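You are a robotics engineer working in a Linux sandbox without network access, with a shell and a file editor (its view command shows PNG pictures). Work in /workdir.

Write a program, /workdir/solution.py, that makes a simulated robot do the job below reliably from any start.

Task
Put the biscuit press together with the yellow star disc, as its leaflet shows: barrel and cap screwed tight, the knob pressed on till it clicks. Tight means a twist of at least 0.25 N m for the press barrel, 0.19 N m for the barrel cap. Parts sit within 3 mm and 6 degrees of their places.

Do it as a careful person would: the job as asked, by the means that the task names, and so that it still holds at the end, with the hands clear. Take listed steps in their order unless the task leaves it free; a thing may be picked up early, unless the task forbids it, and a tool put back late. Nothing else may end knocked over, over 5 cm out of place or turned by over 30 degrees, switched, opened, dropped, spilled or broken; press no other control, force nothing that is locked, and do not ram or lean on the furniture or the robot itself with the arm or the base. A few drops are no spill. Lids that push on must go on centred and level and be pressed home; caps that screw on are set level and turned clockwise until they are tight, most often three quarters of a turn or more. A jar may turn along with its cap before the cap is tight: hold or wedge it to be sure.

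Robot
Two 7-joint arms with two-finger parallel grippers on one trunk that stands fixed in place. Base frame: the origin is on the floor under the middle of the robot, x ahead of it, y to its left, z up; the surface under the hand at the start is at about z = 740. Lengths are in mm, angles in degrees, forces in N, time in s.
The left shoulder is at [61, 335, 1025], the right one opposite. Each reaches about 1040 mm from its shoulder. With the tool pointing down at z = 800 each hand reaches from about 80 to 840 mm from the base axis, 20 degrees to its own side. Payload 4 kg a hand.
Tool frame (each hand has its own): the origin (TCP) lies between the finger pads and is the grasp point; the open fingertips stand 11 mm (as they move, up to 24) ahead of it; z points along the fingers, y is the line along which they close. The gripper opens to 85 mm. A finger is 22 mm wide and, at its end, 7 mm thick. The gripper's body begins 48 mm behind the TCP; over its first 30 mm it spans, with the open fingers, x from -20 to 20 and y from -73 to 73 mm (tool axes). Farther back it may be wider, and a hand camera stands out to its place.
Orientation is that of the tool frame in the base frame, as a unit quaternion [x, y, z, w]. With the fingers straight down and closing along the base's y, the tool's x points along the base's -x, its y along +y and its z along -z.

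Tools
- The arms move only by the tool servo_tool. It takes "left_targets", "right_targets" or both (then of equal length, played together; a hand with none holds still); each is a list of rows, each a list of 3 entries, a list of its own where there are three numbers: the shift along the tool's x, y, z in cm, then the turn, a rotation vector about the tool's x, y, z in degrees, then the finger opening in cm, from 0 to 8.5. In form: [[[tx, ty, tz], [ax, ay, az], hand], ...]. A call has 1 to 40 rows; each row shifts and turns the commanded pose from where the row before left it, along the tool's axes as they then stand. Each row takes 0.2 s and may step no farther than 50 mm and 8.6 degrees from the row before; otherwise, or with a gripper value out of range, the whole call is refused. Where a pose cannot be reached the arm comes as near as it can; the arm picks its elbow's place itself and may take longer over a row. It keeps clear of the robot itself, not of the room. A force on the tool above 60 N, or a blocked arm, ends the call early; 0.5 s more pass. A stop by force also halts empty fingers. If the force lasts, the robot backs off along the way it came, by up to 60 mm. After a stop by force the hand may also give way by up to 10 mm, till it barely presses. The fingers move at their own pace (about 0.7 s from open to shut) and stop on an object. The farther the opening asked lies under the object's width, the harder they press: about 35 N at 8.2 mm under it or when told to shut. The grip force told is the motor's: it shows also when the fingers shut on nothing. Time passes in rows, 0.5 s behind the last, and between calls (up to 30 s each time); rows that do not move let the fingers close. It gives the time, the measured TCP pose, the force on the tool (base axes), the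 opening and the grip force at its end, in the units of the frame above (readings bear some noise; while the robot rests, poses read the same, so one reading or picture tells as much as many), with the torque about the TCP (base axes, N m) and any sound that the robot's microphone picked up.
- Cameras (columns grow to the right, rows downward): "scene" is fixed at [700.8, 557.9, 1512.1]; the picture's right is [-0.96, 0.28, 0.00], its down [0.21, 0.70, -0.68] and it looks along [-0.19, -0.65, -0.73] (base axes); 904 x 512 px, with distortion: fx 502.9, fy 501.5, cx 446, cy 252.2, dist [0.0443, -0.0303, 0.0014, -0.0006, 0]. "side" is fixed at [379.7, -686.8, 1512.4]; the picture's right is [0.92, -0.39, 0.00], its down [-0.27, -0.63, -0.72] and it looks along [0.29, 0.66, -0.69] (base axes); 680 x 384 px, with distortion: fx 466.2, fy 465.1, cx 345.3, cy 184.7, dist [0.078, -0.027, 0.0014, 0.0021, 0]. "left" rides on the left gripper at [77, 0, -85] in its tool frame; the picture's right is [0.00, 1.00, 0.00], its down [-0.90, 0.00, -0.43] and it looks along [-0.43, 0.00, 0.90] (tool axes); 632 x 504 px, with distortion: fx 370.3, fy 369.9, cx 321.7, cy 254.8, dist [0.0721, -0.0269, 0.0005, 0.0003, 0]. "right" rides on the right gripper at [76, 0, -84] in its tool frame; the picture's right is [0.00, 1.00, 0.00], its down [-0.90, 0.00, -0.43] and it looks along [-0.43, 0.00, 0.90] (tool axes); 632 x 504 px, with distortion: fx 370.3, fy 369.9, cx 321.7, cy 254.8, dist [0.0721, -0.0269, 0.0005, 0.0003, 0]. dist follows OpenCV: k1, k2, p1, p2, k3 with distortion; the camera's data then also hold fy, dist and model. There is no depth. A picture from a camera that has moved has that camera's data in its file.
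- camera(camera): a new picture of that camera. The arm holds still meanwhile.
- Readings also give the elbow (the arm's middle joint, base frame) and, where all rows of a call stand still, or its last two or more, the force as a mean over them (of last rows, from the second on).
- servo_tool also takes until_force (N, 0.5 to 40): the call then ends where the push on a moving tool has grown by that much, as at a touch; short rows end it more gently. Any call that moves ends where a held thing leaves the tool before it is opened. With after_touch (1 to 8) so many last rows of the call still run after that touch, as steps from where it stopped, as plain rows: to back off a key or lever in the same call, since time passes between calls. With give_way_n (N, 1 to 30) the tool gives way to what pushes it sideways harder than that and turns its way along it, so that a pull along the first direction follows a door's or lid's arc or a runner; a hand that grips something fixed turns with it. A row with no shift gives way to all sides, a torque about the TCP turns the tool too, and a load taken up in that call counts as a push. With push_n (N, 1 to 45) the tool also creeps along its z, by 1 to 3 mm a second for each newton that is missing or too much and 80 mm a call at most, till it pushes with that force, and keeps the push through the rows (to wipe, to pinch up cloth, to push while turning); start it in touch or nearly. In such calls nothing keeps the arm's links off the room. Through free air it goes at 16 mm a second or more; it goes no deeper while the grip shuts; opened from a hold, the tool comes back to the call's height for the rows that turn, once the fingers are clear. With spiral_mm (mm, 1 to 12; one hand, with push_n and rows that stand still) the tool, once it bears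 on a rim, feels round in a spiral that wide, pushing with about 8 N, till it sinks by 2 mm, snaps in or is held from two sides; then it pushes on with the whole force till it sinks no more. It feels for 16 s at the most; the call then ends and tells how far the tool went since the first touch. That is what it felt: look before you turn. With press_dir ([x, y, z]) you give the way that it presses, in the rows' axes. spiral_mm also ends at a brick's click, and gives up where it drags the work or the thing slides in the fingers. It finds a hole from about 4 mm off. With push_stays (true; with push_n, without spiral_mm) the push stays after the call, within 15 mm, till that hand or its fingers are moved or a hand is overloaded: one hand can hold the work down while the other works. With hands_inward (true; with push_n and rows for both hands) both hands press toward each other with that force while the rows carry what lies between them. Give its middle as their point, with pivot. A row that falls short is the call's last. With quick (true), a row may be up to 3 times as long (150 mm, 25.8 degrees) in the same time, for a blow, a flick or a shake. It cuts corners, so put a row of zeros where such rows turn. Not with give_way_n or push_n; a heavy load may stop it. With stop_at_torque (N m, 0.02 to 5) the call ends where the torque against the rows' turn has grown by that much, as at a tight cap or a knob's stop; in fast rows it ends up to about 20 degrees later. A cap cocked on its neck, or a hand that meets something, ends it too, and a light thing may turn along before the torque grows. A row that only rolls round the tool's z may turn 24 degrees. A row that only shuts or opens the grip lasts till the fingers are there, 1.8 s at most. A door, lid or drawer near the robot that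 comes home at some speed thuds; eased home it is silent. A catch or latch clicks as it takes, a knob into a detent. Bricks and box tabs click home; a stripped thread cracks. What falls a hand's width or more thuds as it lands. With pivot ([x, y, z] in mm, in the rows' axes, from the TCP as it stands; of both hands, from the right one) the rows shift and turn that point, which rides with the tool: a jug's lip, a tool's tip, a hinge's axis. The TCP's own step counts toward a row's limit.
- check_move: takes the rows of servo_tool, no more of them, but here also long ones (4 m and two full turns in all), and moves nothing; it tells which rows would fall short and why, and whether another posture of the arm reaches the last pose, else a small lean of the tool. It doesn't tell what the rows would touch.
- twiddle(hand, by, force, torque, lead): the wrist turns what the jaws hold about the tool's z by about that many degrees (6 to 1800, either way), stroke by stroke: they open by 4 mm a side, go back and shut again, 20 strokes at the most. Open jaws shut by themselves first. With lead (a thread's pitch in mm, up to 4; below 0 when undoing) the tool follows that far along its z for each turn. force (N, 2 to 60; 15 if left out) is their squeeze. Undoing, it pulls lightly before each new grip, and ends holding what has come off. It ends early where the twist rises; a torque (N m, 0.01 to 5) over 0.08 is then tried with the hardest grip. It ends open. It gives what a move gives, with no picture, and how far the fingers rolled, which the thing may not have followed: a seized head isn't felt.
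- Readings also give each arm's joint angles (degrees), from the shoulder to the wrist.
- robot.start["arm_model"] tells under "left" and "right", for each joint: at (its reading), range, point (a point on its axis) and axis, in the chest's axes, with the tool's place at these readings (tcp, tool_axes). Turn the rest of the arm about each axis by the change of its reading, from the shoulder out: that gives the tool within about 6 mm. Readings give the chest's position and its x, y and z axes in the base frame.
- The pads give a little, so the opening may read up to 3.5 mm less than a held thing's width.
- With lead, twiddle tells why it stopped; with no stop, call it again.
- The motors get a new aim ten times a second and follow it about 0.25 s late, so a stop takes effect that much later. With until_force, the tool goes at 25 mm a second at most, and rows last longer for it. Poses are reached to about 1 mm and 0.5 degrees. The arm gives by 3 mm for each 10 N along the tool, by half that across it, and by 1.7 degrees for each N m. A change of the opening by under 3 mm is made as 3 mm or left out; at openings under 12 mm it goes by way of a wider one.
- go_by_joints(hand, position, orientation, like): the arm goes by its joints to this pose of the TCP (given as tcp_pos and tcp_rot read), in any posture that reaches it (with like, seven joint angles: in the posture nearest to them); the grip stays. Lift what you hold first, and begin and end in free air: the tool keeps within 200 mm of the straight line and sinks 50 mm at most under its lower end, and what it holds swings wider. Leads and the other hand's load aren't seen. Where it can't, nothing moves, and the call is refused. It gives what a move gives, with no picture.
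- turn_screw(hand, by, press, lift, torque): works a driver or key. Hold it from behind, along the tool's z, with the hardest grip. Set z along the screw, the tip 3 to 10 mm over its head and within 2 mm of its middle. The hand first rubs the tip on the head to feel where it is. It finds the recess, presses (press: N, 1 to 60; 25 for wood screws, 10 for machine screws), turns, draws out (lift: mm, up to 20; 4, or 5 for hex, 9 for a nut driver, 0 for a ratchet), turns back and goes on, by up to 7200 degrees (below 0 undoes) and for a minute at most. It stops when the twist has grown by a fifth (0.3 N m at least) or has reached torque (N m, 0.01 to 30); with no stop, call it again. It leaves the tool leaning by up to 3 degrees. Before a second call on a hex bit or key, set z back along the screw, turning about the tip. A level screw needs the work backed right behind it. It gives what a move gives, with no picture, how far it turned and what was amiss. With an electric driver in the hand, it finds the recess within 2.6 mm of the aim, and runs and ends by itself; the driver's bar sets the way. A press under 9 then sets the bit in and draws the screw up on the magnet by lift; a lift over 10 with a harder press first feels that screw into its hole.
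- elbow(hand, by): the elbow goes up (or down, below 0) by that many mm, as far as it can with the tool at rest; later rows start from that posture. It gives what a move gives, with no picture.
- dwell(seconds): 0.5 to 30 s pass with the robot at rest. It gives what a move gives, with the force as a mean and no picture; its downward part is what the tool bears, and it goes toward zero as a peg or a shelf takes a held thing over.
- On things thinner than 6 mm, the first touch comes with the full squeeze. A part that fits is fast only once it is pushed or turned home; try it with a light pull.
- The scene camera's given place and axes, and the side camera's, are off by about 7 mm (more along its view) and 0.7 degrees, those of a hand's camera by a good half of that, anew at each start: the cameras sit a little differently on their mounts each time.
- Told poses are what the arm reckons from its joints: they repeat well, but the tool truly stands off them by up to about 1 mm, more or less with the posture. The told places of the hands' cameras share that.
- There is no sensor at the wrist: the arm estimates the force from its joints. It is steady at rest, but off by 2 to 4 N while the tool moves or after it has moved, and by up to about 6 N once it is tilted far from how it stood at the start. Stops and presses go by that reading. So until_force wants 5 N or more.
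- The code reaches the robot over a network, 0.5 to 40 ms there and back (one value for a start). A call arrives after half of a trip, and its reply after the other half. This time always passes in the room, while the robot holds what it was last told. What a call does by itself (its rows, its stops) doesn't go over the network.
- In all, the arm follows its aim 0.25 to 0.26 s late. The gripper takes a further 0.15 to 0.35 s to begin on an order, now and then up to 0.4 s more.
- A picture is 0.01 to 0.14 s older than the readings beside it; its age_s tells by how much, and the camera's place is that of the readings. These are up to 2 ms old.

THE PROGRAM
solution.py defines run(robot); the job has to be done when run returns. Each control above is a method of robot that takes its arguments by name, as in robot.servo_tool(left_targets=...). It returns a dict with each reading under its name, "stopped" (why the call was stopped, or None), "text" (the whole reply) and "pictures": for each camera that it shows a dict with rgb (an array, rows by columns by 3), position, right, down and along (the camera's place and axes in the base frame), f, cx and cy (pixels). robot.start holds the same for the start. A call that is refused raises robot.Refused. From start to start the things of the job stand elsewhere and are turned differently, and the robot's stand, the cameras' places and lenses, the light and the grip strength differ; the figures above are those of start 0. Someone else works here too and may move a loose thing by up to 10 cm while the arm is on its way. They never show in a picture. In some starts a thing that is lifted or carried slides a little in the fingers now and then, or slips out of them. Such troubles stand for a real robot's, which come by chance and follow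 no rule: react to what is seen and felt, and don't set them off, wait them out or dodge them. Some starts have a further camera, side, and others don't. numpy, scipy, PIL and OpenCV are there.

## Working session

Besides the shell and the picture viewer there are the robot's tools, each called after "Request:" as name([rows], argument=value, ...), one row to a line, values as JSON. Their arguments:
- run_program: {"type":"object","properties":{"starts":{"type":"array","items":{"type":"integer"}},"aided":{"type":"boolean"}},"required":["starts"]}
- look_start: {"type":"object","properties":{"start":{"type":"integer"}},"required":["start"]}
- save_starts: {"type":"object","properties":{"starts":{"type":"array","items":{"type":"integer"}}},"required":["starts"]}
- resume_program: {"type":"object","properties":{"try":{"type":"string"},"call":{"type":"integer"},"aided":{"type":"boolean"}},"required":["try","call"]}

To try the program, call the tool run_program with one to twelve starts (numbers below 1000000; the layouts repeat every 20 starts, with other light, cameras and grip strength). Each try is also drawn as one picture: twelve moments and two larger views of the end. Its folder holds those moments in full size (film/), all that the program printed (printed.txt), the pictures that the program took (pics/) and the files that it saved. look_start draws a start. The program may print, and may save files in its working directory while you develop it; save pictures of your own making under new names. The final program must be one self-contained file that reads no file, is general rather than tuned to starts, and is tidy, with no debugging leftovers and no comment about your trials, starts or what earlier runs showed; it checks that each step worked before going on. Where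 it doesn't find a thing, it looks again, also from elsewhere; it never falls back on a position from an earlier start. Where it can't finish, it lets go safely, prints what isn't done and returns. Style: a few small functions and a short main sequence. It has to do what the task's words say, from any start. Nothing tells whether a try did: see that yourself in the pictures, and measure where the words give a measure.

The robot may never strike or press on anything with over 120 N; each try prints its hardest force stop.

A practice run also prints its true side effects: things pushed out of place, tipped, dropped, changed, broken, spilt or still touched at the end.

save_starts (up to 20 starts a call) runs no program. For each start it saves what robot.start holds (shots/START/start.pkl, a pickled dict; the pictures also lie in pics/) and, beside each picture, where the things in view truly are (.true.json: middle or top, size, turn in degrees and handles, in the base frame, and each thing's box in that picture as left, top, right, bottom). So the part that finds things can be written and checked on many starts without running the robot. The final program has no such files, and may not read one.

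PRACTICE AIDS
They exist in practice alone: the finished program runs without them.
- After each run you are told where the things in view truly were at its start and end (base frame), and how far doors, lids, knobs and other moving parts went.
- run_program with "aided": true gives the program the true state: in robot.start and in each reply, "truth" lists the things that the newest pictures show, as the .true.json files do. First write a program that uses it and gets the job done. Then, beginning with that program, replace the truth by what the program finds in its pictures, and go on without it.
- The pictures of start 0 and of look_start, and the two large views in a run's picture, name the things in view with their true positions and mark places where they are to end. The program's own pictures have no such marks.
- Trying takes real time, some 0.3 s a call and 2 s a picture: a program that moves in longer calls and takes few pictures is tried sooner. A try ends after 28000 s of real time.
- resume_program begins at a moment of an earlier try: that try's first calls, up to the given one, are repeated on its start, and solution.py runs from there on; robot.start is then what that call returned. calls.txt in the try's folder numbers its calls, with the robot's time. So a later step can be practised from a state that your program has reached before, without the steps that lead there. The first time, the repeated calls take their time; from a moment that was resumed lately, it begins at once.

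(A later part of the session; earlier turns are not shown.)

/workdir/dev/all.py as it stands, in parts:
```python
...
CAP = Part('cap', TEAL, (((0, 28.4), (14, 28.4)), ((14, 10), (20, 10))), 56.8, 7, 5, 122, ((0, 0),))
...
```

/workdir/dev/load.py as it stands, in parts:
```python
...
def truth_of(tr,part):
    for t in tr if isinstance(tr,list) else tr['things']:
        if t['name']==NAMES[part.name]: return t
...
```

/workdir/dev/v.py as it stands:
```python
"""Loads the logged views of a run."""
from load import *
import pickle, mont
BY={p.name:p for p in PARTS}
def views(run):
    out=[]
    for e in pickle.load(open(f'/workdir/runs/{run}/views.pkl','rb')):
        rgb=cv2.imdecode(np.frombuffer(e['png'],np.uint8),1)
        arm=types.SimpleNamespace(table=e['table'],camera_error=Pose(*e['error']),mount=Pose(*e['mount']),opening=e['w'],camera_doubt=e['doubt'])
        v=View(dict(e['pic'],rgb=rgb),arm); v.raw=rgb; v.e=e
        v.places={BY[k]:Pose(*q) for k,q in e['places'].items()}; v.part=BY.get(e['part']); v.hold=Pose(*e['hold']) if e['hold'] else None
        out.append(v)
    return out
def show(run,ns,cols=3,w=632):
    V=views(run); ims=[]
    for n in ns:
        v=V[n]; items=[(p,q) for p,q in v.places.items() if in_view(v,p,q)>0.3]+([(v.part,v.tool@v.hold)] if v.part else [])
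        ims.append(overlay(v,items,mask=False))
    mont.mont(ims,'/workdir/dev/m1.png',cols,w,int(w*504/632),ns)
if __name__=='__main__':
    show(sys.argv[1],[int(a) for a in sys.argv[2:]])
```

```bash
cd /workdir; cat > dev/lg.sh <<'E'
#!/bin/bash
# lg.sh run [from-pattern] [lines] [width]: the log, compact
f=/workdir/runs/$1/log.txt
sed -n "/${2:-view 0 }/,\$p" $f | sed -e 's/stopped in row \([0-9]*\) (\(left\|right\) hand): force lies on the row.s line, as far along as the tool got/STOP \1/' -e "s/{'until_force': \([0-9]*\)}/uf\1/" -e 's/  */ /g' -e 's/ servo / /' | head -${3:-100} | cut -c1-${4:-200}
E
chmod +x dev/lg.sh; dev/lg.sh 016_start5 '> insert barrel' 215
```

```text
 137.2 c87 > insert barrel
 137.2 c87 > pick barrel
 140.0 c89 . R 10 [ 532. -159.1 87.6] yaw -30 lean 30.1 w 72.8 F [-0.9, 1.5, 1.4] J [-14 68 -57 65 27 84 117] 
 140.0 c90 view 21 right
 140.0 c90 = see barrel [ 543.3 -166.8 23.3] score 0.83 share 1.00 err [-0.7 0.7 0.3] true [494.0, -139.0, 763.0] tilt 90 yaw -30.0
 141.0 c91 . R 2 [ 537.2 -162.6 60.5] yaw -30 lean 30.2 w 72.8 F [-0.3, 0.6, 0.5] J [-13 71 -56 64 28 84 118] 
 142.9 c92 . R 7 uf10 [ 536.8 -163.4 32.5] yaw -30 lean 29.6 w 72.8 F [-0.9, 1.2, 0.3] J [-13 72 -54 66 29 80 118] 
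 142.9 c93 view 22 right
 142.9 c93 = see barrel [ 543.5 -166.7 23.3] score 0.89 share 0.83 err [-0.5 0.8 0.3] true [494.0, -139.0, 763.0] tilt 90 yaw -30.0
 144.4 c94 . R 1 [ 536.8 -163.5 32.5] yaw -30 lean 29.6 w 46.8 F [-1.0, 1.3, 0.3] J [-13 72 -54 66 29 80 118] 
 145.1 c95 . R 1 [ 536.8 -163.5 32.5] yaw -30 lean 29.6 w 46.8 F [-1.0, 1.1, 0.5] J [-13 72 -54 66 29 80 118] 
 146.2 c96 . R 3 [ 537.1 -163.5 58.2] yaw -30 lean 29.5 w 46.8 F [-1.1, 1.8, -0.4] J [-14 70 -55 65 28 82 118] 
 146.2 c96 > set_down right
 151.4 c98 . R 22 [ 431.8 -134.9 132.9] yaw -40 lean 60.0 w 46.8 F [0.5, -1.4, -0.2] J [ 46 49 -28 115 74 85 14] 
 151.4 c99 view 23 right
 151.4 c99 > measure_hold 
 151.4 c99 = measure_hold barrel moved [ 0.3 0.3 -0.6] (underside [ 0.7 0.6 -1.2]) turned [-0.1 0.4 0.1] scores 0.49 0.48 0.50 0.48 0.40 0.44 0.32 0.35 0.15 0.14 0.10 0.21 0.21 0.13 err [-0.8 0.9 -0.4
 152.7 c100 . R 2 [ 433.1 -133.8 125. ] yaw -40 lean 60.9 w 46.8 F [1.3, -0.6, 0.2] J [ 47 51 -27 114 75 85 13] 
 156.5 c101 . R 18 uf6 [ 434.1 -133.8 106.2] yaw -40 lean 60.8 w 46.8 F [0.1, -1.4, 2.6] J [ 48 53 -26 114 76 84 10] STOP 16
 157.6 c102 . R 1 [ 434.1 -133.9 106.2] yaw -40 lean 60.8 w 70.8 F [0.1, -1.5, 2.5] J [ 48 53 -26 114 76 84 10] 
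 158.3 c103 . R 1 [ 434.1 -133.9 106.1] yaw -40 lean 60.8 w 70.8 F [-0.1, -1.6, 2.4] J [ 48 53 -26 114 76 84 10] 
 159.6 c104 . R 4 [ 434.3 -134.8 150.9] yaw -40 lean 60.8 w 70.8 F [1.4, -1.8, 0.5] J [ 47 47 -27 114 73 86 17] 
 159.6 c104 > pick barrel
 163.4 c106 . R 15 [ 441.5 -138.6 168. ] yaw -120 lean 0.3 w 74.0 F [-0.8, 0.7, 0.8] J [ 2 29 -36 102 20 56 14] 
 163.4 c107 view 24 right
 163.4 c107 = see barrel [ 441.8 -139.4 0. ] score 0.92 share 1.00 err [-0.2 1.6 0.5] true [442.0, -141.0, 797.0] tilt 0 yaw 140.0
 164.4 c108 . R 2 [ 441.3 -139.2 141.5] yaw -120 lean 0.3 w 74.0 F [-0.5, -0.2, 1.7] J [ 3 32 -34 104 22 52 13] 
 166.3 c109 . R 7 uf10 [ 441.8 -139.4 112.7] yaw -120 lean 0.1 w 74.0 F [0.1, 2.1, 2.1] J [ 5 34 -32 106 24 47 11] 
 166.3 c110 view 25 right
 166.3 c110 = see barrel [ 442.2 -138.8 0. ] score 0.63 share 1.00 err [0.2 2.2 0.5] true [442.0, -141.0, 797.0] tilt 0 yaw 140.0
 168.5 c111 . R 1 [ 441.9 -139.4 113.1] yaw -120 lean 0.2 w 46.0 F [0.4, 2.0, 2.1] J [ 5 34 -32 106 24 47 11] 
 169.2 c112 . R 1 [ 442. -139.4 113.1] yaw -120 lean 0.2 w 46.0 F [0.3, 1.9, 2.0] J [ 5 34 -32 106 24 47 11] 
 170.3 c113 . R 3 [ 441.4 -139.3 138.2] yaw -120 lean 0.2 w 46.0 F [-1.0, 1.0, -1.1] J [ 4 32 -34 104 22 51 13] 
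 173.2 c115 . R 11 [315.1 97.2 162.2] yaw -90 lean 0.3 w 46.0 F [-0.7, 0.5, 0.8] J [ 36 40 -40 88 28 63 8] 
 173.2 c116 view 26 right
 173.2 c116 > measure_hold 
 173.2 c116 = measure_hold barrel moved [-0.4 0.4 0.6] (underside [-1.2 0.9 0.6]) turned [-0.3 -0.4 -0. ] scores 0.85 err [-0.2 1.2 -0.9] true [315.0, 96.0, 847.0] tilt 0 yaw 169.0
 173.2 c116 = see foot [379.3 117.9 0. ] score 1.00 share 1.00 err [-0.7 0.9 0.2] true [380.0, 117.0, 752.0] tilt 0 yaw -58.0
 174.5 c117 . R 3 [379.3 118.1 150.7] yaw -90 lean 0.1 w 46.0 F [-0.8, 1.0, 0.5] J [ 34 46 -38 76 29 67 15] 
 175.6 c118 . R 3 uf10 [378.9 117.4 142.2] yaw -90 lean 0.3 w 46.0 F [0.4, 0.6, 0.8] J [ 34 47 -38 77 29 66 14] 
 176.5 c119 . R 2 uf10 [378. 117.9 142.3] yaw -90 lean 0.3 w 46.0 F [0.3, 0.4, 0.6] J [ 34 47 -38 77 29 66 14] 
 177.4 c120 . R 2 uf10 [379.3 117.5 140.6] yaw -90 lean 0.6 w 46.0 F [0.2, 0.7, -0.6] J [ 34 46 -38 78 29 65 14] 
 179.5 c121 . R 8 uf6 [379.4 118.8 135.2] yaw -90 lean 0.6 w 46.0 F [-0.6, 0.6, 1.2] J [ 34 47 -38 78 30 65 14] STOP 8
 180.4 c122 . R 2 [379.4 118.7 135.7] yaw -90 lean 0.6 w 46.0 F [-0.1, 0.7, -0.6] J [ 34 47 -38 78 30 64 14] 
 181.7 c123 . R 1 [379.5 118.5 135.8] yaw -90 lean 0.6 w 60.4 F [-0.1, 1.0, 0.5] J [ 34 47 -38 78 30 64 14] 
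 182.4 c124 . R 1 [379.5 118.4 135.7] yaw -90 lean 0.6 w 60.4 F [-0.1, 0.8, 0.5] J [ 34 47 -38 78 30 64 14] 
 183.7 c125 . R 4 [379.6 118.5 176.3] yaw -90 lean 0.6 w 60.4 F [1.2, 0.7, 0.9] J [ 34 44 -39 75 28 70 16] 
 183.7 c125 > fasten barrel
 183.7 c125 > screw barrel
 187.6 c126 . R 16 [ 330.1 -409.4 271.1] yaw -120 lean 0.1 w 60.4 F [-1.5, 1.4, 1.0] J [-39 0 -22 114 0 67 77] 
 191.5 c128 . R 16 [379.4 118. 206.7] yaw -55 lean 0.4 w 76.5 F [-0.4, 0.0, 0.3] J [ 33 45 -45 71 31 77 49] 
 191.5 c129 view 27 right
 191.5 c129 = see foot [378.9 118.9 0. ] score 0.96 share 1.00 err [-0.1 0.9 0.2] true [379.0, 118.0, 752.0] tilt 0 yaw -58.0
 194.7 c130 . L 12 [392.5 188.2 48.3] yaw 80 lean 65.9 w 76.0 F [0.2, 0.8, -1.1] J [-25 62 -8 112 -54 64 170] 
 194.7 c131 view 28 left
 194.7 c131 = see foot [378.8 115.7 0. ] score 0.94 share 1.00 err [-0.2 -2.3 0.2] true [379.0, 118.0, 752.0] tilt 0 yaw -58.0
 198.3 c132 . L 10 uf12 [380.2 127.4 23. ] yaw 80 lean 66.2 w 76.0 F [-0.4, 2.4, -0.3] J [-32 70 -27 115 -50 44 166] 
 200.1 c133 . L 1 [380.4 127.5 23.2] yaw 80 lean 66.2 w 57.6 F [-0.8, 2.0, -0.3] J [-32 70 -27 115 -50 44 166] 
 200.8 c134 . L 1 [380.4 127.5 23.2] yaw 80 lean 66.2 w 57.6 F [-0.9, 2.1, -0.3] J [-32 70 -27 115 -50 44 166] 
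 201.8 c135 . R 2 [379. 118.5 175.2] yaw -55 lean 0.4 w 76.5 F [0.3, 0.8, 0.4] J [ 32 46 -44 74 32 72 48] 
 204.1 c136 . R 8 uf10 [378.4 119. 134.2] yaw -55 lean 0.3 w 76.5 F [0.2, 2.1, 0.7] J [ 32 49 -44 77 34 67 46] 
 205.0 c137 . R 2 uf10 [379. 118.6 135. ] yaw -55 lean 0.4 w 76.5 F [0.1, 0.2, 0.5] J [ 32 49 -44 78 34 66 46] 
 205.9 c138 . R 2 uf10 [378.7 119.2 134. ] yaw -55 lean 0.1 w 76.5 F [0.8, 0.6, 0.9] J [ 32 49 -43 77 34 67 46] 
 266.4 c139 . R twidd 0 {'by': 1080, 'force': 20, 'torque': 0.33, 'lead': 2.5} [378. 118.8 131.2] yaw 175 lean 0.8 w 69.6 F [0.9, 0.9, 1.3] J [ 52 42 -3 78 1 60 -60] fingers rolled: 711.0 | strokes: 6
 270.7 c140 . R 19 [378.3 118.5 131.4] yaw -55 lean 0.3 w 69.6 F [0.9, 1.3, 0.5] J [ 36 46 -35 78 28 64 50] 
 272.5 c141 . R 1 [378.7 118.2 131.8] yaw -55 lean 0.3 w 46.8 F [0.9, 0.9, 1.2] J [ 36 46 -35 78 28 64 50] 
 273.2 c142 . R 1 [378.7 118.2 131.8] yaw -55 lean 0.3 w 46.8 F [1.1, 0.6, 1.7] J [ 36 46 -35 78 27 64 50] 
 274.2 c143 dwell T [-0.42, 0.0, 0.08] [-0.2, -0.09, 0.07] F [0.0, 1.1, -2.0] [0.9, 0.4, 1.8] 
 275.1 c144 . R 2 [378.4 118.3 131.8] yaw -56 lean 0.3 w 46.8 F [1.2, -0.3, 1.2] J [ 36 46 -34 78 27 64 50] 
 276.1 c145 dwell T [-0.55, 0.02, -0.21] [0.04, 0.05, 0.31] F [-0.1, 1.3, -1.8] [1.1, -0.7, 1.8] 
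 277.0 c146 . R 2 [378.4 118.4 131.8] yaw -57 lean 0.2 w 46.8 F [-0.6, 0.7, 2.1] J [ 36 46 -34 78 27 64 48] 
 278.0 c147 dwell T [-0.54, -0.03, -0.35] [-0.08, -0.28, 0.51] F [-0.7, 1.9, -1.3] [-0.5, 0.8, 1.1] 
 279.1 c148 . R 1 [378.3 118.4 131.8] yaw -58 lean 0.3 w 60.8 F [-0.6, 1.8, 1.2] J [ 37 46 -34 78 27 64 48] 
 279.8 c149 . R 1 [378.3 118.4 131.8] yaw -58 lean 0.3 w 60.8 F [-0.6, 1.9, 1.5] J [ 37 46 -34 78 27 64 48] 
 280.7 c150 . R 2 [378.1 118.7 130.8] yaw -55 lean 0.3 w 60.8 F [-0.7, 0.9, 0.9] J [ 36 47 -35 78 27 64 51] 
 280.7 c150 > withdraw 
 281.8 c151 . R 1 [378.1 118.7 130.8] yaw -55 lean 0.3 w 74.8 F [-0.8, 0.9, 0.7] J [ 36 47 -35 78 27 64 51] 
 282.6 c152 . R 1 [378.1 118.7 130.8] yaw -55 lean 0.3 w 74.8 F [-0.4, 1.0, 0.9] J [ 36 47 -35 78 27 64 51] 
 284.1 c153 . R 5 [378.1 118.4 196.3] yaw -55 lean 0.3 w 74.8 F [-0.8, 1.5, 1.8] J [ 36 43 -36 72 25 73 53] 
 285.2 c154 . L 1 [380.5 127.5 23.3] yaw 80 lean 66.2 w 72.0 F [-0.2, 1.9, -0.9] J [-32 70 -27 115 -50 44 165] 
 285.9 c155 . L 1 [380.5 127.5 23.3] yaw 80 lean 66.2 w 72.0 F [-0.1, 1.9, -0.8] J [-32 70 -27 115 -50 44 165] 
 287.4 c156 . L 5 [390.3 185.8 49.2] yaw 80 lean 66.1 w 72.0 F [-1.2, 1.3, 0.5] J [-40 67 -28 112 -38 50 156] 
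 287.4 c156 > feel_top barrel
 290.3 c157 . L 12 [330.2 409.6 270.5] yaw 120 lean 0.1 w 72.0 F [0.1, 1.0, -1.1] J [-34 0 -17 114 0 67 77] 
 292.1 c159 . R 6 [379. 116.4 195.4] yaw -90 lean 0.2 w 60.0 F [-0.6, 1.7, 0.6] J [ 40 41 -28 73 19 71 22] 
 292.1 c160 view 29 right
 292.1 c160 = see foot [378.3 118.9 0. ] score 0.91 share 1.00 err [-0.7 0.9 0.2] true [379.0, 118.0, 752.0] tilt 0 yaw -58.0
 293.6 c161 . R 2 [378.2 119. 181. ] yaw -90 lean 0.3 w 36.0 F [0.2, 1.5, 2.0] J [ 40 41 -27 74 19 68 21] 
 294.3 c162 . R 1 [378.2 119. 181. ] yaw -90 lean 0.2 w 36.0 F [0.2, 1.7, 1.9] J [ 40 41 -27 74 19 68 21] 
 295.1 c163 . R 1 [378.2 119. 180.9] yaw -90 lean 0.3 w 36.0 F [0.0, 1.5, 2.2] J [ 40 41 -27 74 19 68 21] 
 299.9 c164 . R 23 uf6 [378.2 118.8 155.1] yaw -90 lean 0.1 w 36.0 F [-0.2, 0.1, 1.3] J [ 40 43 -27 77 20 65 21] STOP 22
 301.2 c165 . R 4 [378.2 118.3 195.1] yaw -90 lean 0.2 w 36.0 F [-0.2, 1.6, 0.0] J [ 40 40 -27 73 18 70 22] 
 301.2 c165 = feel_top 0.7
 301.2 c165 > insert plunger
 301.2 c165 > pick plunger
 305.0 c166 . R 16 [ 331.9 -410.2 269.7] yaw -120 lean 0.3 w 36.0 F [-0.3, 1.3, 1.5] J [-20 0 -3 114 0 66 78] 
 309.4 c168 . L 16 [762.4 82.3 198.6] yaw -180 lean 25.9 w 36.0 F [0.1, 1.5, -2.9] J [ 24 49 1 57 12 51 -29] 
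 309.4 c169 view 30 left
 309.4 c169 = see plunger [778.5 91.8 0. ] score 1.00 share 1.00 err [ 0.5 -1.2 0.5] true [778.0, 93.0, 813.0] tilt 0 yaw -135.0
 310.5 c170 . L 2 [771.4 92.4 172.3] yaw -180 lean 25.7 w 36.0 F [-1.1, 0.5, -0.3] J [ 22 51 1 58 12 48 -28] 
 313.1 c171 . L 7 uf10 [771.1 90.2 146.7] yaw 180 lean 26.2 w 36.0 F [0.5, 0.3, -0.3] J [ 23 52 2 60 12 44 -30] 
 314.0 c172 . L 2 uf10 [771.2 91.9 145.3] yaw 180 lean 26.2 w 36.0 F [0.4, 0.3, -0.1] J [ 23 52 2 60 12 44 -30] 
 314.0 c173 view 31 left
 314.0 c173 = see plunger [778.7 91.7 0. ] score 0.85 share 1.00 err [ 0.7 -1.3 0.5] true [778.0, 93.0, 813.0] tilt 0 yaw -135.0
 315.5 c174 . L 1 [771.3 92.2 145.7] yaw -180 lean 26.0 w 10.0 F [0.3, 1.0, -0.4] J [ 23 52 1 60 12 44 -29] 
 316.2 c175 . L 1 [771.2 92.3 145.7] yaw -180 lean 26.0 w 10.0 F [0.5, 1.0, -0.3] J [ 23 52 1 60 12 44 -29] 
 317.3 c176 . L 3 [771.1 92.4 170.2] yaw 180 lean 25.9 w 10.0 F [-1.0, 1.0, -1.1] J [ 23 51 1 58 12 47 -28] 
 321.5 c178 . L 18 [447.5 127.4 301. ] yaw 75 lean 26.3 w 10.0 F [-0.6, 0.2, -0.1] J [-29 30 -60 90 0 69 79] 
 321.5 c179 view 32 left
 321.5 c179 > measure_hold 
 321.5 c179 = measure_hold plunger moved [ 2.2 -0.5 -0.4] (underside [ 1.2 -1. -0.9]) turned [ 0.2 -0.5 0.1] scores 0.89 err [-0.6 -1.8 1.4] true [446.0, 120.0, 969.0] tilt 0 yaw 120.0
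 321.5 c179 = see foot [378.3 117.4 0. ] score 0.96 share 1.00 err [-0.7 -0.6 0.2] true [379.0, 118.0, 752.0] tilt 0 yaw -58.0
 322.8 c180 . L 3 [380.1 126.2 288.9] yaw 75 lean 26.0 w 10.0 F [0.7, -0.4, -0.7] J [-37 22 -65 102 -6 63 82] 
 323.9 c181 . L 3 uf10 [380.8 126.7 279. ] yaw 75 lean 26.8 w 10.0 F [-0.2, 0.0, -0.9] J [-37 24 -65 104 -6 61 82] 
 324.8 c182 . L 2 uf10 [380.3 126.2 279.4] yaw 75 lean 26.2 w 10.0 F [0.8, 1.1, -0.8] J [-36 23 -65 104 -6 62 82] 
 325.8 c183 . L 2 uf10 [380.8 126.7 279.1] yaw 75 lean 26.8 w 10.0 F [0.9, -0.1, 0.4] J [-37 24 -65 104 -6 61 82] 
 334.2 c184 . L 40 uf6 [379.7 126.5 162.5] yaw 75 lean 26.8 w 10.0 F [-0.3, 0.3, 1.6] J [-28 34 -56 116 2 41 82] STOP 39
 335.1 c185 . L 2 [379.9 126.6 163.4] yaw 75 lean 26.8 w 10.0 F [-0.2, 0.4, 1.1] J [-28 34 -56 116 2 41 82] 
 336.2 c186 . L 1 [379.9 126.6 163.4] yaw 75 lean 26.8 w 23.6 F [-0.2, 0.4, 1.3] J [-28 34 -56 116 2 41 82] 
 336.9 c187 . L 1 [379.9 126.6 163.4] yaw 75 lean 26.8 w 23.6 F [-0.1, 0.5, 1.4] J [-28 34 -56 116 2 41 82] 
 338.2 c188 . L 4 [379.4 126.9 203.5] yaw 75 lean 26.8 w 23.6 F [-1.1, -0.1, -1.3] J [-32 30 -60 112 -1 48 82] 
 338.2 c188 > fasten plunger
 338.2 c188 > feel_top plunger
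 340.1 c190 . L 7 [379.1 116.9 227.6] yaw 105 lean 0.3 w 60.8 F [-1.1, -0.3, -1.7] J [ 4 20 -40 103 14 62 26] 
 340.1 c191 view 33 left
 340.1 c191 = see foot [378.2 118.5 0. ] score 0.91 share 1.00 err [0.2 0.5 0.2] true [378.0, 118.0, 752.0] tilt 0 yaw -57.0
 341.7 c192 . L 2 [377. 118.6 213.7] yaw 105 lean 0.4 w 0.0 F [-1.2, 0.8, -0.9] J [ 4 21 -39 105 15 60 26] 
 342.4 c193 . L 1 [377. 118.5 213.8] yaw 105 lean 0.3 w 0.0 F [-1.3, 0.9, -0.9] J [ 4 21 -39 105 15 60 26] 
 343.1 c194 . L 1 [377. 118.6 213.7] yaw 105 lean 0.3 w 0.0 F [-1.3, 0.8, -0.9] J [ 4 21 -39 105 15 60 26] 
 348.1 c195 . L 23 uf6 [377.7 118.6 187.8] yaw 105 lean 0.4 w 0.0 F [-0.7, -0.4, 0.1] J [ 5 23 -38 108 16 56 25] STOP 22
 349.4 c196 . L 4 [377.2 119.2 227.7] yaw 105 lean 0.3 w 0.0 F [-1.0, 0.7, -2.7] J [ 3 19 -40 104 14 62 28] 
 349.4 c196 = feel_top -0.2
 349.4 c196 > insert cap
 349.4 c196 > pick cap
 351.6 c198 . L 6 [419.8 29. 75.8] yaw 110 lean 8.1 w 83.6 F [0.3, -1.2, -0.1] J [ 26 45 -27 91 27 58 6] 
 351.6 c199 view 34 left
 351.6 c199 = see cap [419.8 30.8 0. ] score 0.60 share 1.00 err [-0.2 -0.2 0. ] true [420.0, 31.0, 750.0] tilt 0 yaw -104.0
 352.6 c200 . L 2 [420.7 29. 49.8] yaw 110 lean 8.1 w 83.6 F [-0.3, -0.6, -0.1] J [ 27 48 -26 92 28 55 5] 
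 354.6 c201 . L 7 uf10 [420.7 29. 21. ] yaw 110 lean 7.9 w 83.6 F [-0.8, 0.0, -1.0] J [ 27 50 -25 93 29 51 5] 
 354.6 c202 view 35 left
 354.6 c202 = see cap [419.9 30.4 0. ] score 0.51 share 1.00 err [-0.1 -0.6 0. ] true [420.0, 31.0, 750.0] tilt 0 yaw -104.0
 356.7 c203 . L 1 [420.9 29. 21.5] yaw 110 lean 8.0 w 56.0 F [-0.2, -0.9, -0.9] J [ 27 50 -25 93 29 51 5] 
 357.4 c204 . L 1 [421. 29. 21.5] yaw 110 lean 8.0 w 56.0 F [0.0, -0.9, -0.9] J [ 27 50 -25 93 29 51 5] 
 358.5 c205 . L 3 [420.7 28.3 46.4] yaw 110 lean 8.0 w 56.0 F [0.9, -1.0, -1.6] J [ 26 48 -26 92 28 54 6] 
 361.8 c207 . L 13 [424.9 166.9 210.3] yaw 120 lean 8.1 w 56.0 F [-0.3, 0.7, -0.1] J [ 7 26 -30 96 17 69 18] 
 361.8 c208 view 36 left
 361.8 c208 > measure_hold 
 361.8 c208 = measure_hold cap moved [-1.5 -0.9 2.6] (underside [-1.5 -0.9 2.6]) turned [-0.2 0.2 0. ] scores 0.88 err [-0.8 0.4 -2.2] true [424.0, 169.0, 939.0] tilt 0 yaw -94.0
 361.8 c208 = see foot [378.2 118.4 0. ] score 0.82 share 1.00 err [0.2 0.4 0.2] true [378.0, 118.0, 752.0] tilt 0 yaw -57.0
 363.0 c209 . L 3 [379. 114.1 199.3] yaw 120 lean 8.1 w 56.0 F [-0.8, -0.5, -1.0] J [ 15 26 -30 99 16 67 8] 
 364.1 c210 . L 3 uf10 [380. 114.6 191.2] yaw 120 lean 8.1 w 56.0 F [-0.2, 1.1, -0.7] J [ 15 26 -30 100 17 66 9] 
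 365.0 c211 . L 2 uf10 [379.3 115. 190.4] yaw 120 lean 8.1 w 56.0 F [-0.9, -1.2, -0.5] J [ 15 26 -30 100 17 66 8] 
 365.9 c212 . L 2 uf10 [378.8 114.5 190.5] yaw 120 lean 8.3 w 56.0 F [-0.7, 0.3, -0.6] J [ 15 26 -30 100 17 66 8] 
 372.8 c213 . L 31 uf6 [379.2 115.5 148.6] yaw 120 lean 8.3 w 56.0 F [-0.3, -0.1, -1.9] J [ 16 30 -29 104 19 59 6] STOP 31
 373.7 c214 . L 2 [379.3 115.6 149. ] yaw 120 lean 8.3 w 56.0 F [0.0, -0.2, -4.0] J [ 16 30 -29 104 19 59 6] 
 374.8 c215 . L 1 [379.3 115.6 149.4] yaw 120 lean 8.3 w 71.2 F [-0.2, -0.4, -2.9] J [ 16 30 -29 104 19 59 6] 
 375.5 c216 . L 1 [379.3 115.7 149.2] yaw 120 lean 8.3 w 71.2 F [-0.2, -0.4, -2.9] J [ 16 30 -29 104 19 59 6] 
 376.8 c217 . L 4 [378.9 115.1 189.7] yaw 120 lean 8.3 w 71.2 F [1.7, 0.3, -1.2] J [ 15 26 -30 100 17 66 8] 
 376.8 c217 > fasten cap
 376.8 c217 > screw cap
 379.5 c218 . L 10 [329.8 410.2 269.7] yaw 120 lean 0.2 w 71.2 F [0.1, 0.5, -0.8] J [-29 -1 -12 114 0 66 77] 
 382.0 c220 . L 9 [378.1 118.1 218.3] yaw 165 lean 0.4 w 76.5 F [-1.2, -0.1, -1.6] J [ 27 16 -8 105 2 59 -21] 
 382.0 c221 view 37 left
 382.0 c221 = lose LOST foot [378.2 118.4 0. ]
 382.0 c221 TROUBLE in see the foot is not seen where it was
 382.0 c221 > withdraw 
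 383.2 c222 . L 1 [378.1 118.2 218.4] yaw 165 lean 0.4 w 85.2 F [-1.3, -0.1, -1.7] J [ 27 16 -8 105 2 59 -21] 
 383.9 c223 . L 1 [378.1 118.2 218.4] yaw 165 lean 0.4 w 85.2 F [-1.2, -0.1, -1.7] J [ 27 16 -8 105 2 59 -21] 
 385.4 c224 . L 5 [378.1 118.7 283.3] yaw 165 lean 0.3 w 85.2 F [0.9, 1.7, -1.0] J [ 27 12 -8 97 2 71 -20] 
 385.4 c224 > survey 
 387.6 c226 . L 8 [392.9 90.7 300.1] yaw 120 lean 0.1 w 85.2 F [1.1, 1.0, -1.2] J [ 24 16 -16 90 4 75 20] 
 387.6 c227 view 38 left
 390.3 c228 . L 10 [329.1 410.9 269.4] yaw 120 lean 0.1 w 85.2 F [0.9, 0.4, -0.4] J [ -9 -1 8 115 0 66 77] 
 393.2 c230 . R 11 [ 634.9 -208.4 298.6] yaw -100 lean 0.2 w 85.2 F [0.4, 1.4, 0.5] J [ 7 41 -12 48 8 91 64] 
 393.2 c231 view 39 right
 396.1 c232 . R 11 [ 329.9 -411.2 269.2] yaw -120 lean 0.4 w 85.2 F [0.1, 0.3, 1.4] J [-20 -1 -3 115 0 66 77] 
 399.2 c234 . L 13 [614.8 104.2 299. ] yaw 60 lean 0.3 w 85.2 F [-0.8, 0.4, -0.3] J [ 18 43 -12 44 8 93 94] 
 399.2 c235 view 40 left
 401.5 c237 . L 8 [463.9 -86.1 300.5] yaw 60 lean 0.5 w 85.2 F [0.0, 0.6, -1.8] J [ 41 39 -12 52 8 89 70] 
 401.5 c238 view 41 left
 403.7 c240 . L 7 [349.2 108.3 300.4] yaw 20 lean 0.4 w 85.2 F [1.0, -0.5, -1.1] J [ 18 10 -22 97 4 74 118] 
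 403.7 c241 view 42 left
 403.7 c241 = survey knob [ 732.5 -196.4 0. ] ax [0. 0. 1.]; foot [376.9 119.8 0. ] ax [0. 0. 1.] clutter 369
 403.7 c241 > fasten cap
 403.7 c241 > screw cap
 407.4 c242 . L 15 [330. 409.5 269.4] yaw 120 lean 0.1 w 85.2 F [-0.8, 0.8, 0.2] J [-10 -1 6 115 0 66 76] 
 409.8 c244 . L 9 [375.6 119.3 217.4] yaw 145 lean 0.2 w 76.5 F [-0.2, 1.1, -1.3] J [ 22 16 -14 106 5 59 -3] 
 409.8 c245 view 43 left
 409.8 c245 = lose LOST foot [376.9 119.8 0. ]
 409.8 c245 TROUBLE in see the foot is not seen where it was
 409.8 c245 > withdraw 
 411.0 c246 . L 1 [375.6 119.6 217.5] yaw 145 lean 0.3 w 85.2 F [-0.1, 1.1, -1.2] J [ 22 16 -14 106 5 59 -3] 
 411.7 c247 . L 1 [375.6 119.6 217.5] yaw 145 lean 0.3 w 85.2 F [-0.2, 1.1, -1.2] J [ 22 16 -14 106 5 59 -3] 
 413.2 c248 . L 5 [375.8 119.5 282.8] yaw 145 lean 0.3 w 85.2 F [-1.3, -0.1, -1.3] J [ 22 12 -15 98 3 70 -2] 
 413.2 c248 > survey 
 414.8 c250 . L 5 [391.4 92.5 299.6] yaw 120 lean 0.1 w 85.2 F [-0.5, 2.3, -1.0] J [ 21 16 -19 90 5 75 19] 
 414.8 c251 view 44 left
 417.5 c252 . L 10 [330.7 410.8 269.3] yaw 120 lean 0.1 w 85.2 F [-1.1, 1.0, -1.1] J [-12 -1 4 115 0 66 77] 
 420.4 c254 . R 11 [ 635.7 -211.4 299.9] yaw -100 lean 0.2 w 85.2 F [-0.4, 0.2, 0.2] J [ 6 41 -13 48 9 91 64] 
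 420.4 c255 view 45 right
 423.4 c256 . R 11 [ 329.2 -407.8 268.8] yaw -120 lean 0.4 w 85.2 F [-0.3, 0.9, 0.6] J [-21 -1 -4 115 0 66 76] 
 426.5 c258 . L 13 [612.5 102.4 299.7] yaw 60 lean 0.3 w 85.2 F [-0.2, 0.9, -1.0] J [ 17 43 -15 45 10 93 93] 
 426.5 c259 view 46 left
 428.8 c261 . L 8 [463.9 -86.3 301.3] yaw 60 lean 0.3 w 85.2 F [0.8, -0.8, -1.1] J [ 40 40 -15 51 9 90 69] 
 428.8 c262 view 47 left
 428.8 c262 = survey knob [ 732.4 -196.2 0. ] ax [0. 0. 1.]; foot [377.4 119.6 0. ] ax [0. 0. 1.] clutter 369
 428.8 c262 > fasten cap
 428.8 c262 > screw cap
 432.8 c263 . L 15 [328.6 409.4 270. ] yaw 120 lean 0.0 w 85.2 F [-0.7, 0.9, 0.7] J [ -5 -1 12 115 0 66 76] 
 435.1 c265 . L 9 [376.7 119.7 217.8] yaw 145 lean 0.2 w 76.5 F [-0.2, 0.4, -2.7] J [ 28 16 -7 106 2 59 -1] 
 435.1 c266 view 48 left
 435.1 c266 = lose LOST foot [377.4 119.6 0. ]
 435.1 c266 TROUBLE in see the foot is not seen where it was
 435.1 c266 > withdraw 
 436.4 c267 . L 1 [376.7 119.8 217.9] yaw 145 lean 0.3 w 85.2 F [-0.4, 0.5, -2.6] J [ 28 16 -7 106 2 58 -1] 
```

View /workdir/runs/016_start5/film.png

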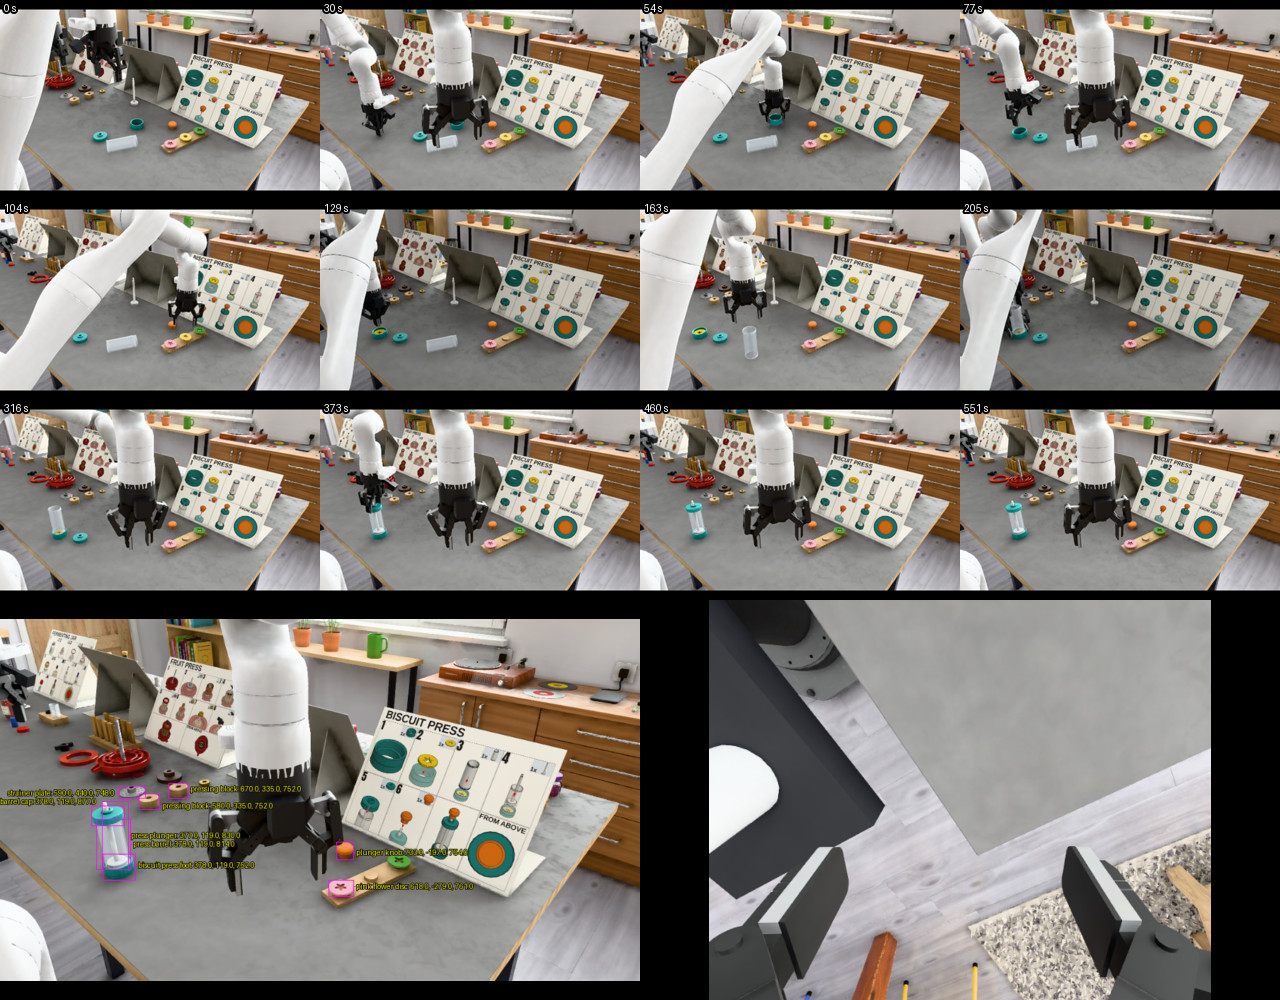

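```bash
cd /workdir && dev/lg.sh 016_start5 '> place_foot' 28; cd dev; python3 - <<'E'
from v import *
V=views('016_start5')
for i,v in enumerate(V[:22]):
    t=truth_of(v.e['truth'],CAP); print(i,v.e['call'],t and t['centre'], v.places.get(CAP) and v.places[CAP].p)
E
python3 v.py 016_start5 23 25 26 28 32 34 35 36 37
```

```text
 43.2 c17 > place_foot 
 43.2 c17 > pick foot
 47.3 c19 . R 10 [636.1 -76.4 78. ] yaw -120 lean 0.5 w 84.0 F [-1.1, 0.2, 1.7] J [ 12 59 -29 59 26 68 22] 
 47.3 c20 view 4 right
 47.3 c20 = see foot [635.1 -67.3 -0. ] score 0.99 share 1.00 err [-2.9 5.7 0.2] true [638.0, -73.0, 752.0] tilt 0 yaw -77.0
 48.4 c21 . R 2 [634.7 -66.6 51. ] yaw -120 lean 0.1 w 84.0 F [-1.4, 1.0, 1.3] J [ 13 61 -28 60 27 65 20] 
 50.4 c22 . R 7 uf10 [635.3 -67.5 22.9] yaw -120 lean 0.2 w 84.0 F [-0.2, 0.2, 2.3] J [ 13 63 -27 61 28 62 20] 
 50.4 c23 view 5 right
 50.4 c23 = see foot [635.5 -67.8 -0. ] score 0.95 share 1.00 err [-2.5 5.2 0.2] true [638.0, -73.0, 752.0] tilt 0 yaw -77.0
 51.8 c24 . R 1 [635.6 -67.9 23.4] yaw -120 lean 0.2 w 58.0 F [-0.4, -1.3, 3.5] J [ 13 63 -27 61 27 62 20] 
 52.5 c25 . R 1 [635.5 -67.9 23.4] yaw -120 lean 0.2 w 58.0 F [-0.2, -1.6, 3.3] J [ 13 63 -27 61 27 62 20] 
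 53.6 c26 . R 3 [635.3 -67.1 48.6] yaw -120 lean 0.2 w 58.0 F [-1.8, -0.4, 1.2] J [ 13 61 -28 60 27 64 20] 
 53.6 c26 > set_down right
 57.1 c28 . R 14 [378.3 118.6 47.3] yaw -100 lean 0.1 w 58.0 F [-0.6, -0.5, 0.8] J [ 37 53 -32 82 32 54 3] 
 57.1 c29 view 6 right
 58.0 c30 . R 2 [380.3 119.6 41.4] yaw -100 lean 0.5 w 58.0 F [-0.6, 0.9, 0.4] J [ 38 54 -31 82 32 53 2] 
 61.9 c31 . R 18 uf6 [380.4 120. 23.6] yaw -100 lean 0.3 w 58.0 F [0.1, -0.1, 2.6] J [ 38 55 -30 83 32 51 2] STOP 17
 63.1 c32 . R 1 [380.3 120. 23.6] yaw -100 lean 0.3 w 82.4 F [-0.2, 0.4, 1.9] J [ 38 55 -30 83 32 51 2] 
 63.9 c33 . R 1 [380.4 120. 23.6] yaw -100 lean 0.3 w 82.4 F [-0.2, 0.3, 2.2] J [ 38 55 -30 83 32 51 2] 
 65.2 c34 . R 4 [380.9 119.3 68.4] yaw -100 lean 0.3 w 82.0 F [-0.1, 0.3, 0.6] J [ 37 51 -32 81 30 56 3] 
 65.2 c34 > calibrate left
 68.9 c35 . R 16 [ 331.2 -410.1 270.2] yaw -120 lean 0.0 w 82.4 F [0.1, 1.3, 1.3] J [-42 0 -25 114 0 66 77] 
 72.2 c36 . L 14 [353.9 173.8 138.9] yaw 26 lean 0.1 w 84.8 F [-1.1, 0.2, 1.7] J [ 4 21 -31 121 16 42 110] 
 72.2 c37 view 7 left
 72.2 c37 = see foot [377.2 108.2 0. ] score 1.00 share 1.00 err [-2.8 -8.8 0.2] true [380.0, 117.0, 752.0] tilt 0 yaw -58.0
 73.7 c38 . L 4 [377.2 107.5 54.3] yaw 24 lean 0.0 w 84.8 F [-1.0, 0.0, 0.0] J [ 18 36 -23 116 26 33 96] 
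 73.7 c39 view 8 left
 73.7 c39 = see foot [377.5 107.9 0. ] score 1.00 share 1.00 err [-2.5 -9.1 0.2] true [380.0, 117.0, 752.0] tilt 0 yaw -58.0
0 0 None None
1 0 None None
2 4 [479.0, -22.0, 750.0] [475.47 -26.12  -0.  ]
3 8 [479.0, -22.0, 750.0] [475.47 -26.12  -0.  ]
4 20 [420.0, 31.0, 750.0] [475.47 -26.12  -0.  ]
5 23 [420.0, 31.0, 750.0] [475.47 -26.12  -0.  ]
6 29 [420.0, 31.0, 750.0] [475.47 -26.12  -0.  ]
7 37 [420.0, 31.0, 750.0] [475.47 -26.12  -0.  ]
8 39 [420.0, 31.0, 750.0] [475.47 -26.12  -0.  ]
9 41 [420.0, 31.0, 750.0] [475.47 -26.12  -0.  ]
10 43 [420.0, 31.0, 750.0] [475.47 -26.12  -0.  ]
11 45 [420.0, 31.0, 750.0] [475.47 -26.12  -0.  ]
12 48 [420.0, 31.0, 750.0] [421.28  39.66   0.  ]
13 50 [420.0, 31.0, 750.0] [415.88  25.89   0.  ]
14 52 [420.0, 31.0, 750.0] [415.88  25.89   0.  ]
15 54 [420.0, 31.0, 750.0] [415.88  25.89   0.  ]
16 56 [420.0, 31.0, 750.0] [424.23  35.05   0.  ]
17 59 [420.0, 31.0, 750.0] [423.84  36.11   0.  ]
18 62 [420.0, 31.0, 750.0] [423.84  36.11   0.  ]
19 68 [420.0, 31.0, 750.0] [423.84  36.11   0.  ]
20 82 [420.0, 31.0, 750.0] [423.84  36.11   0.  ]
21 90 [420.0, 31.0, 750.0] [423.84  36.11   0.  ]
```

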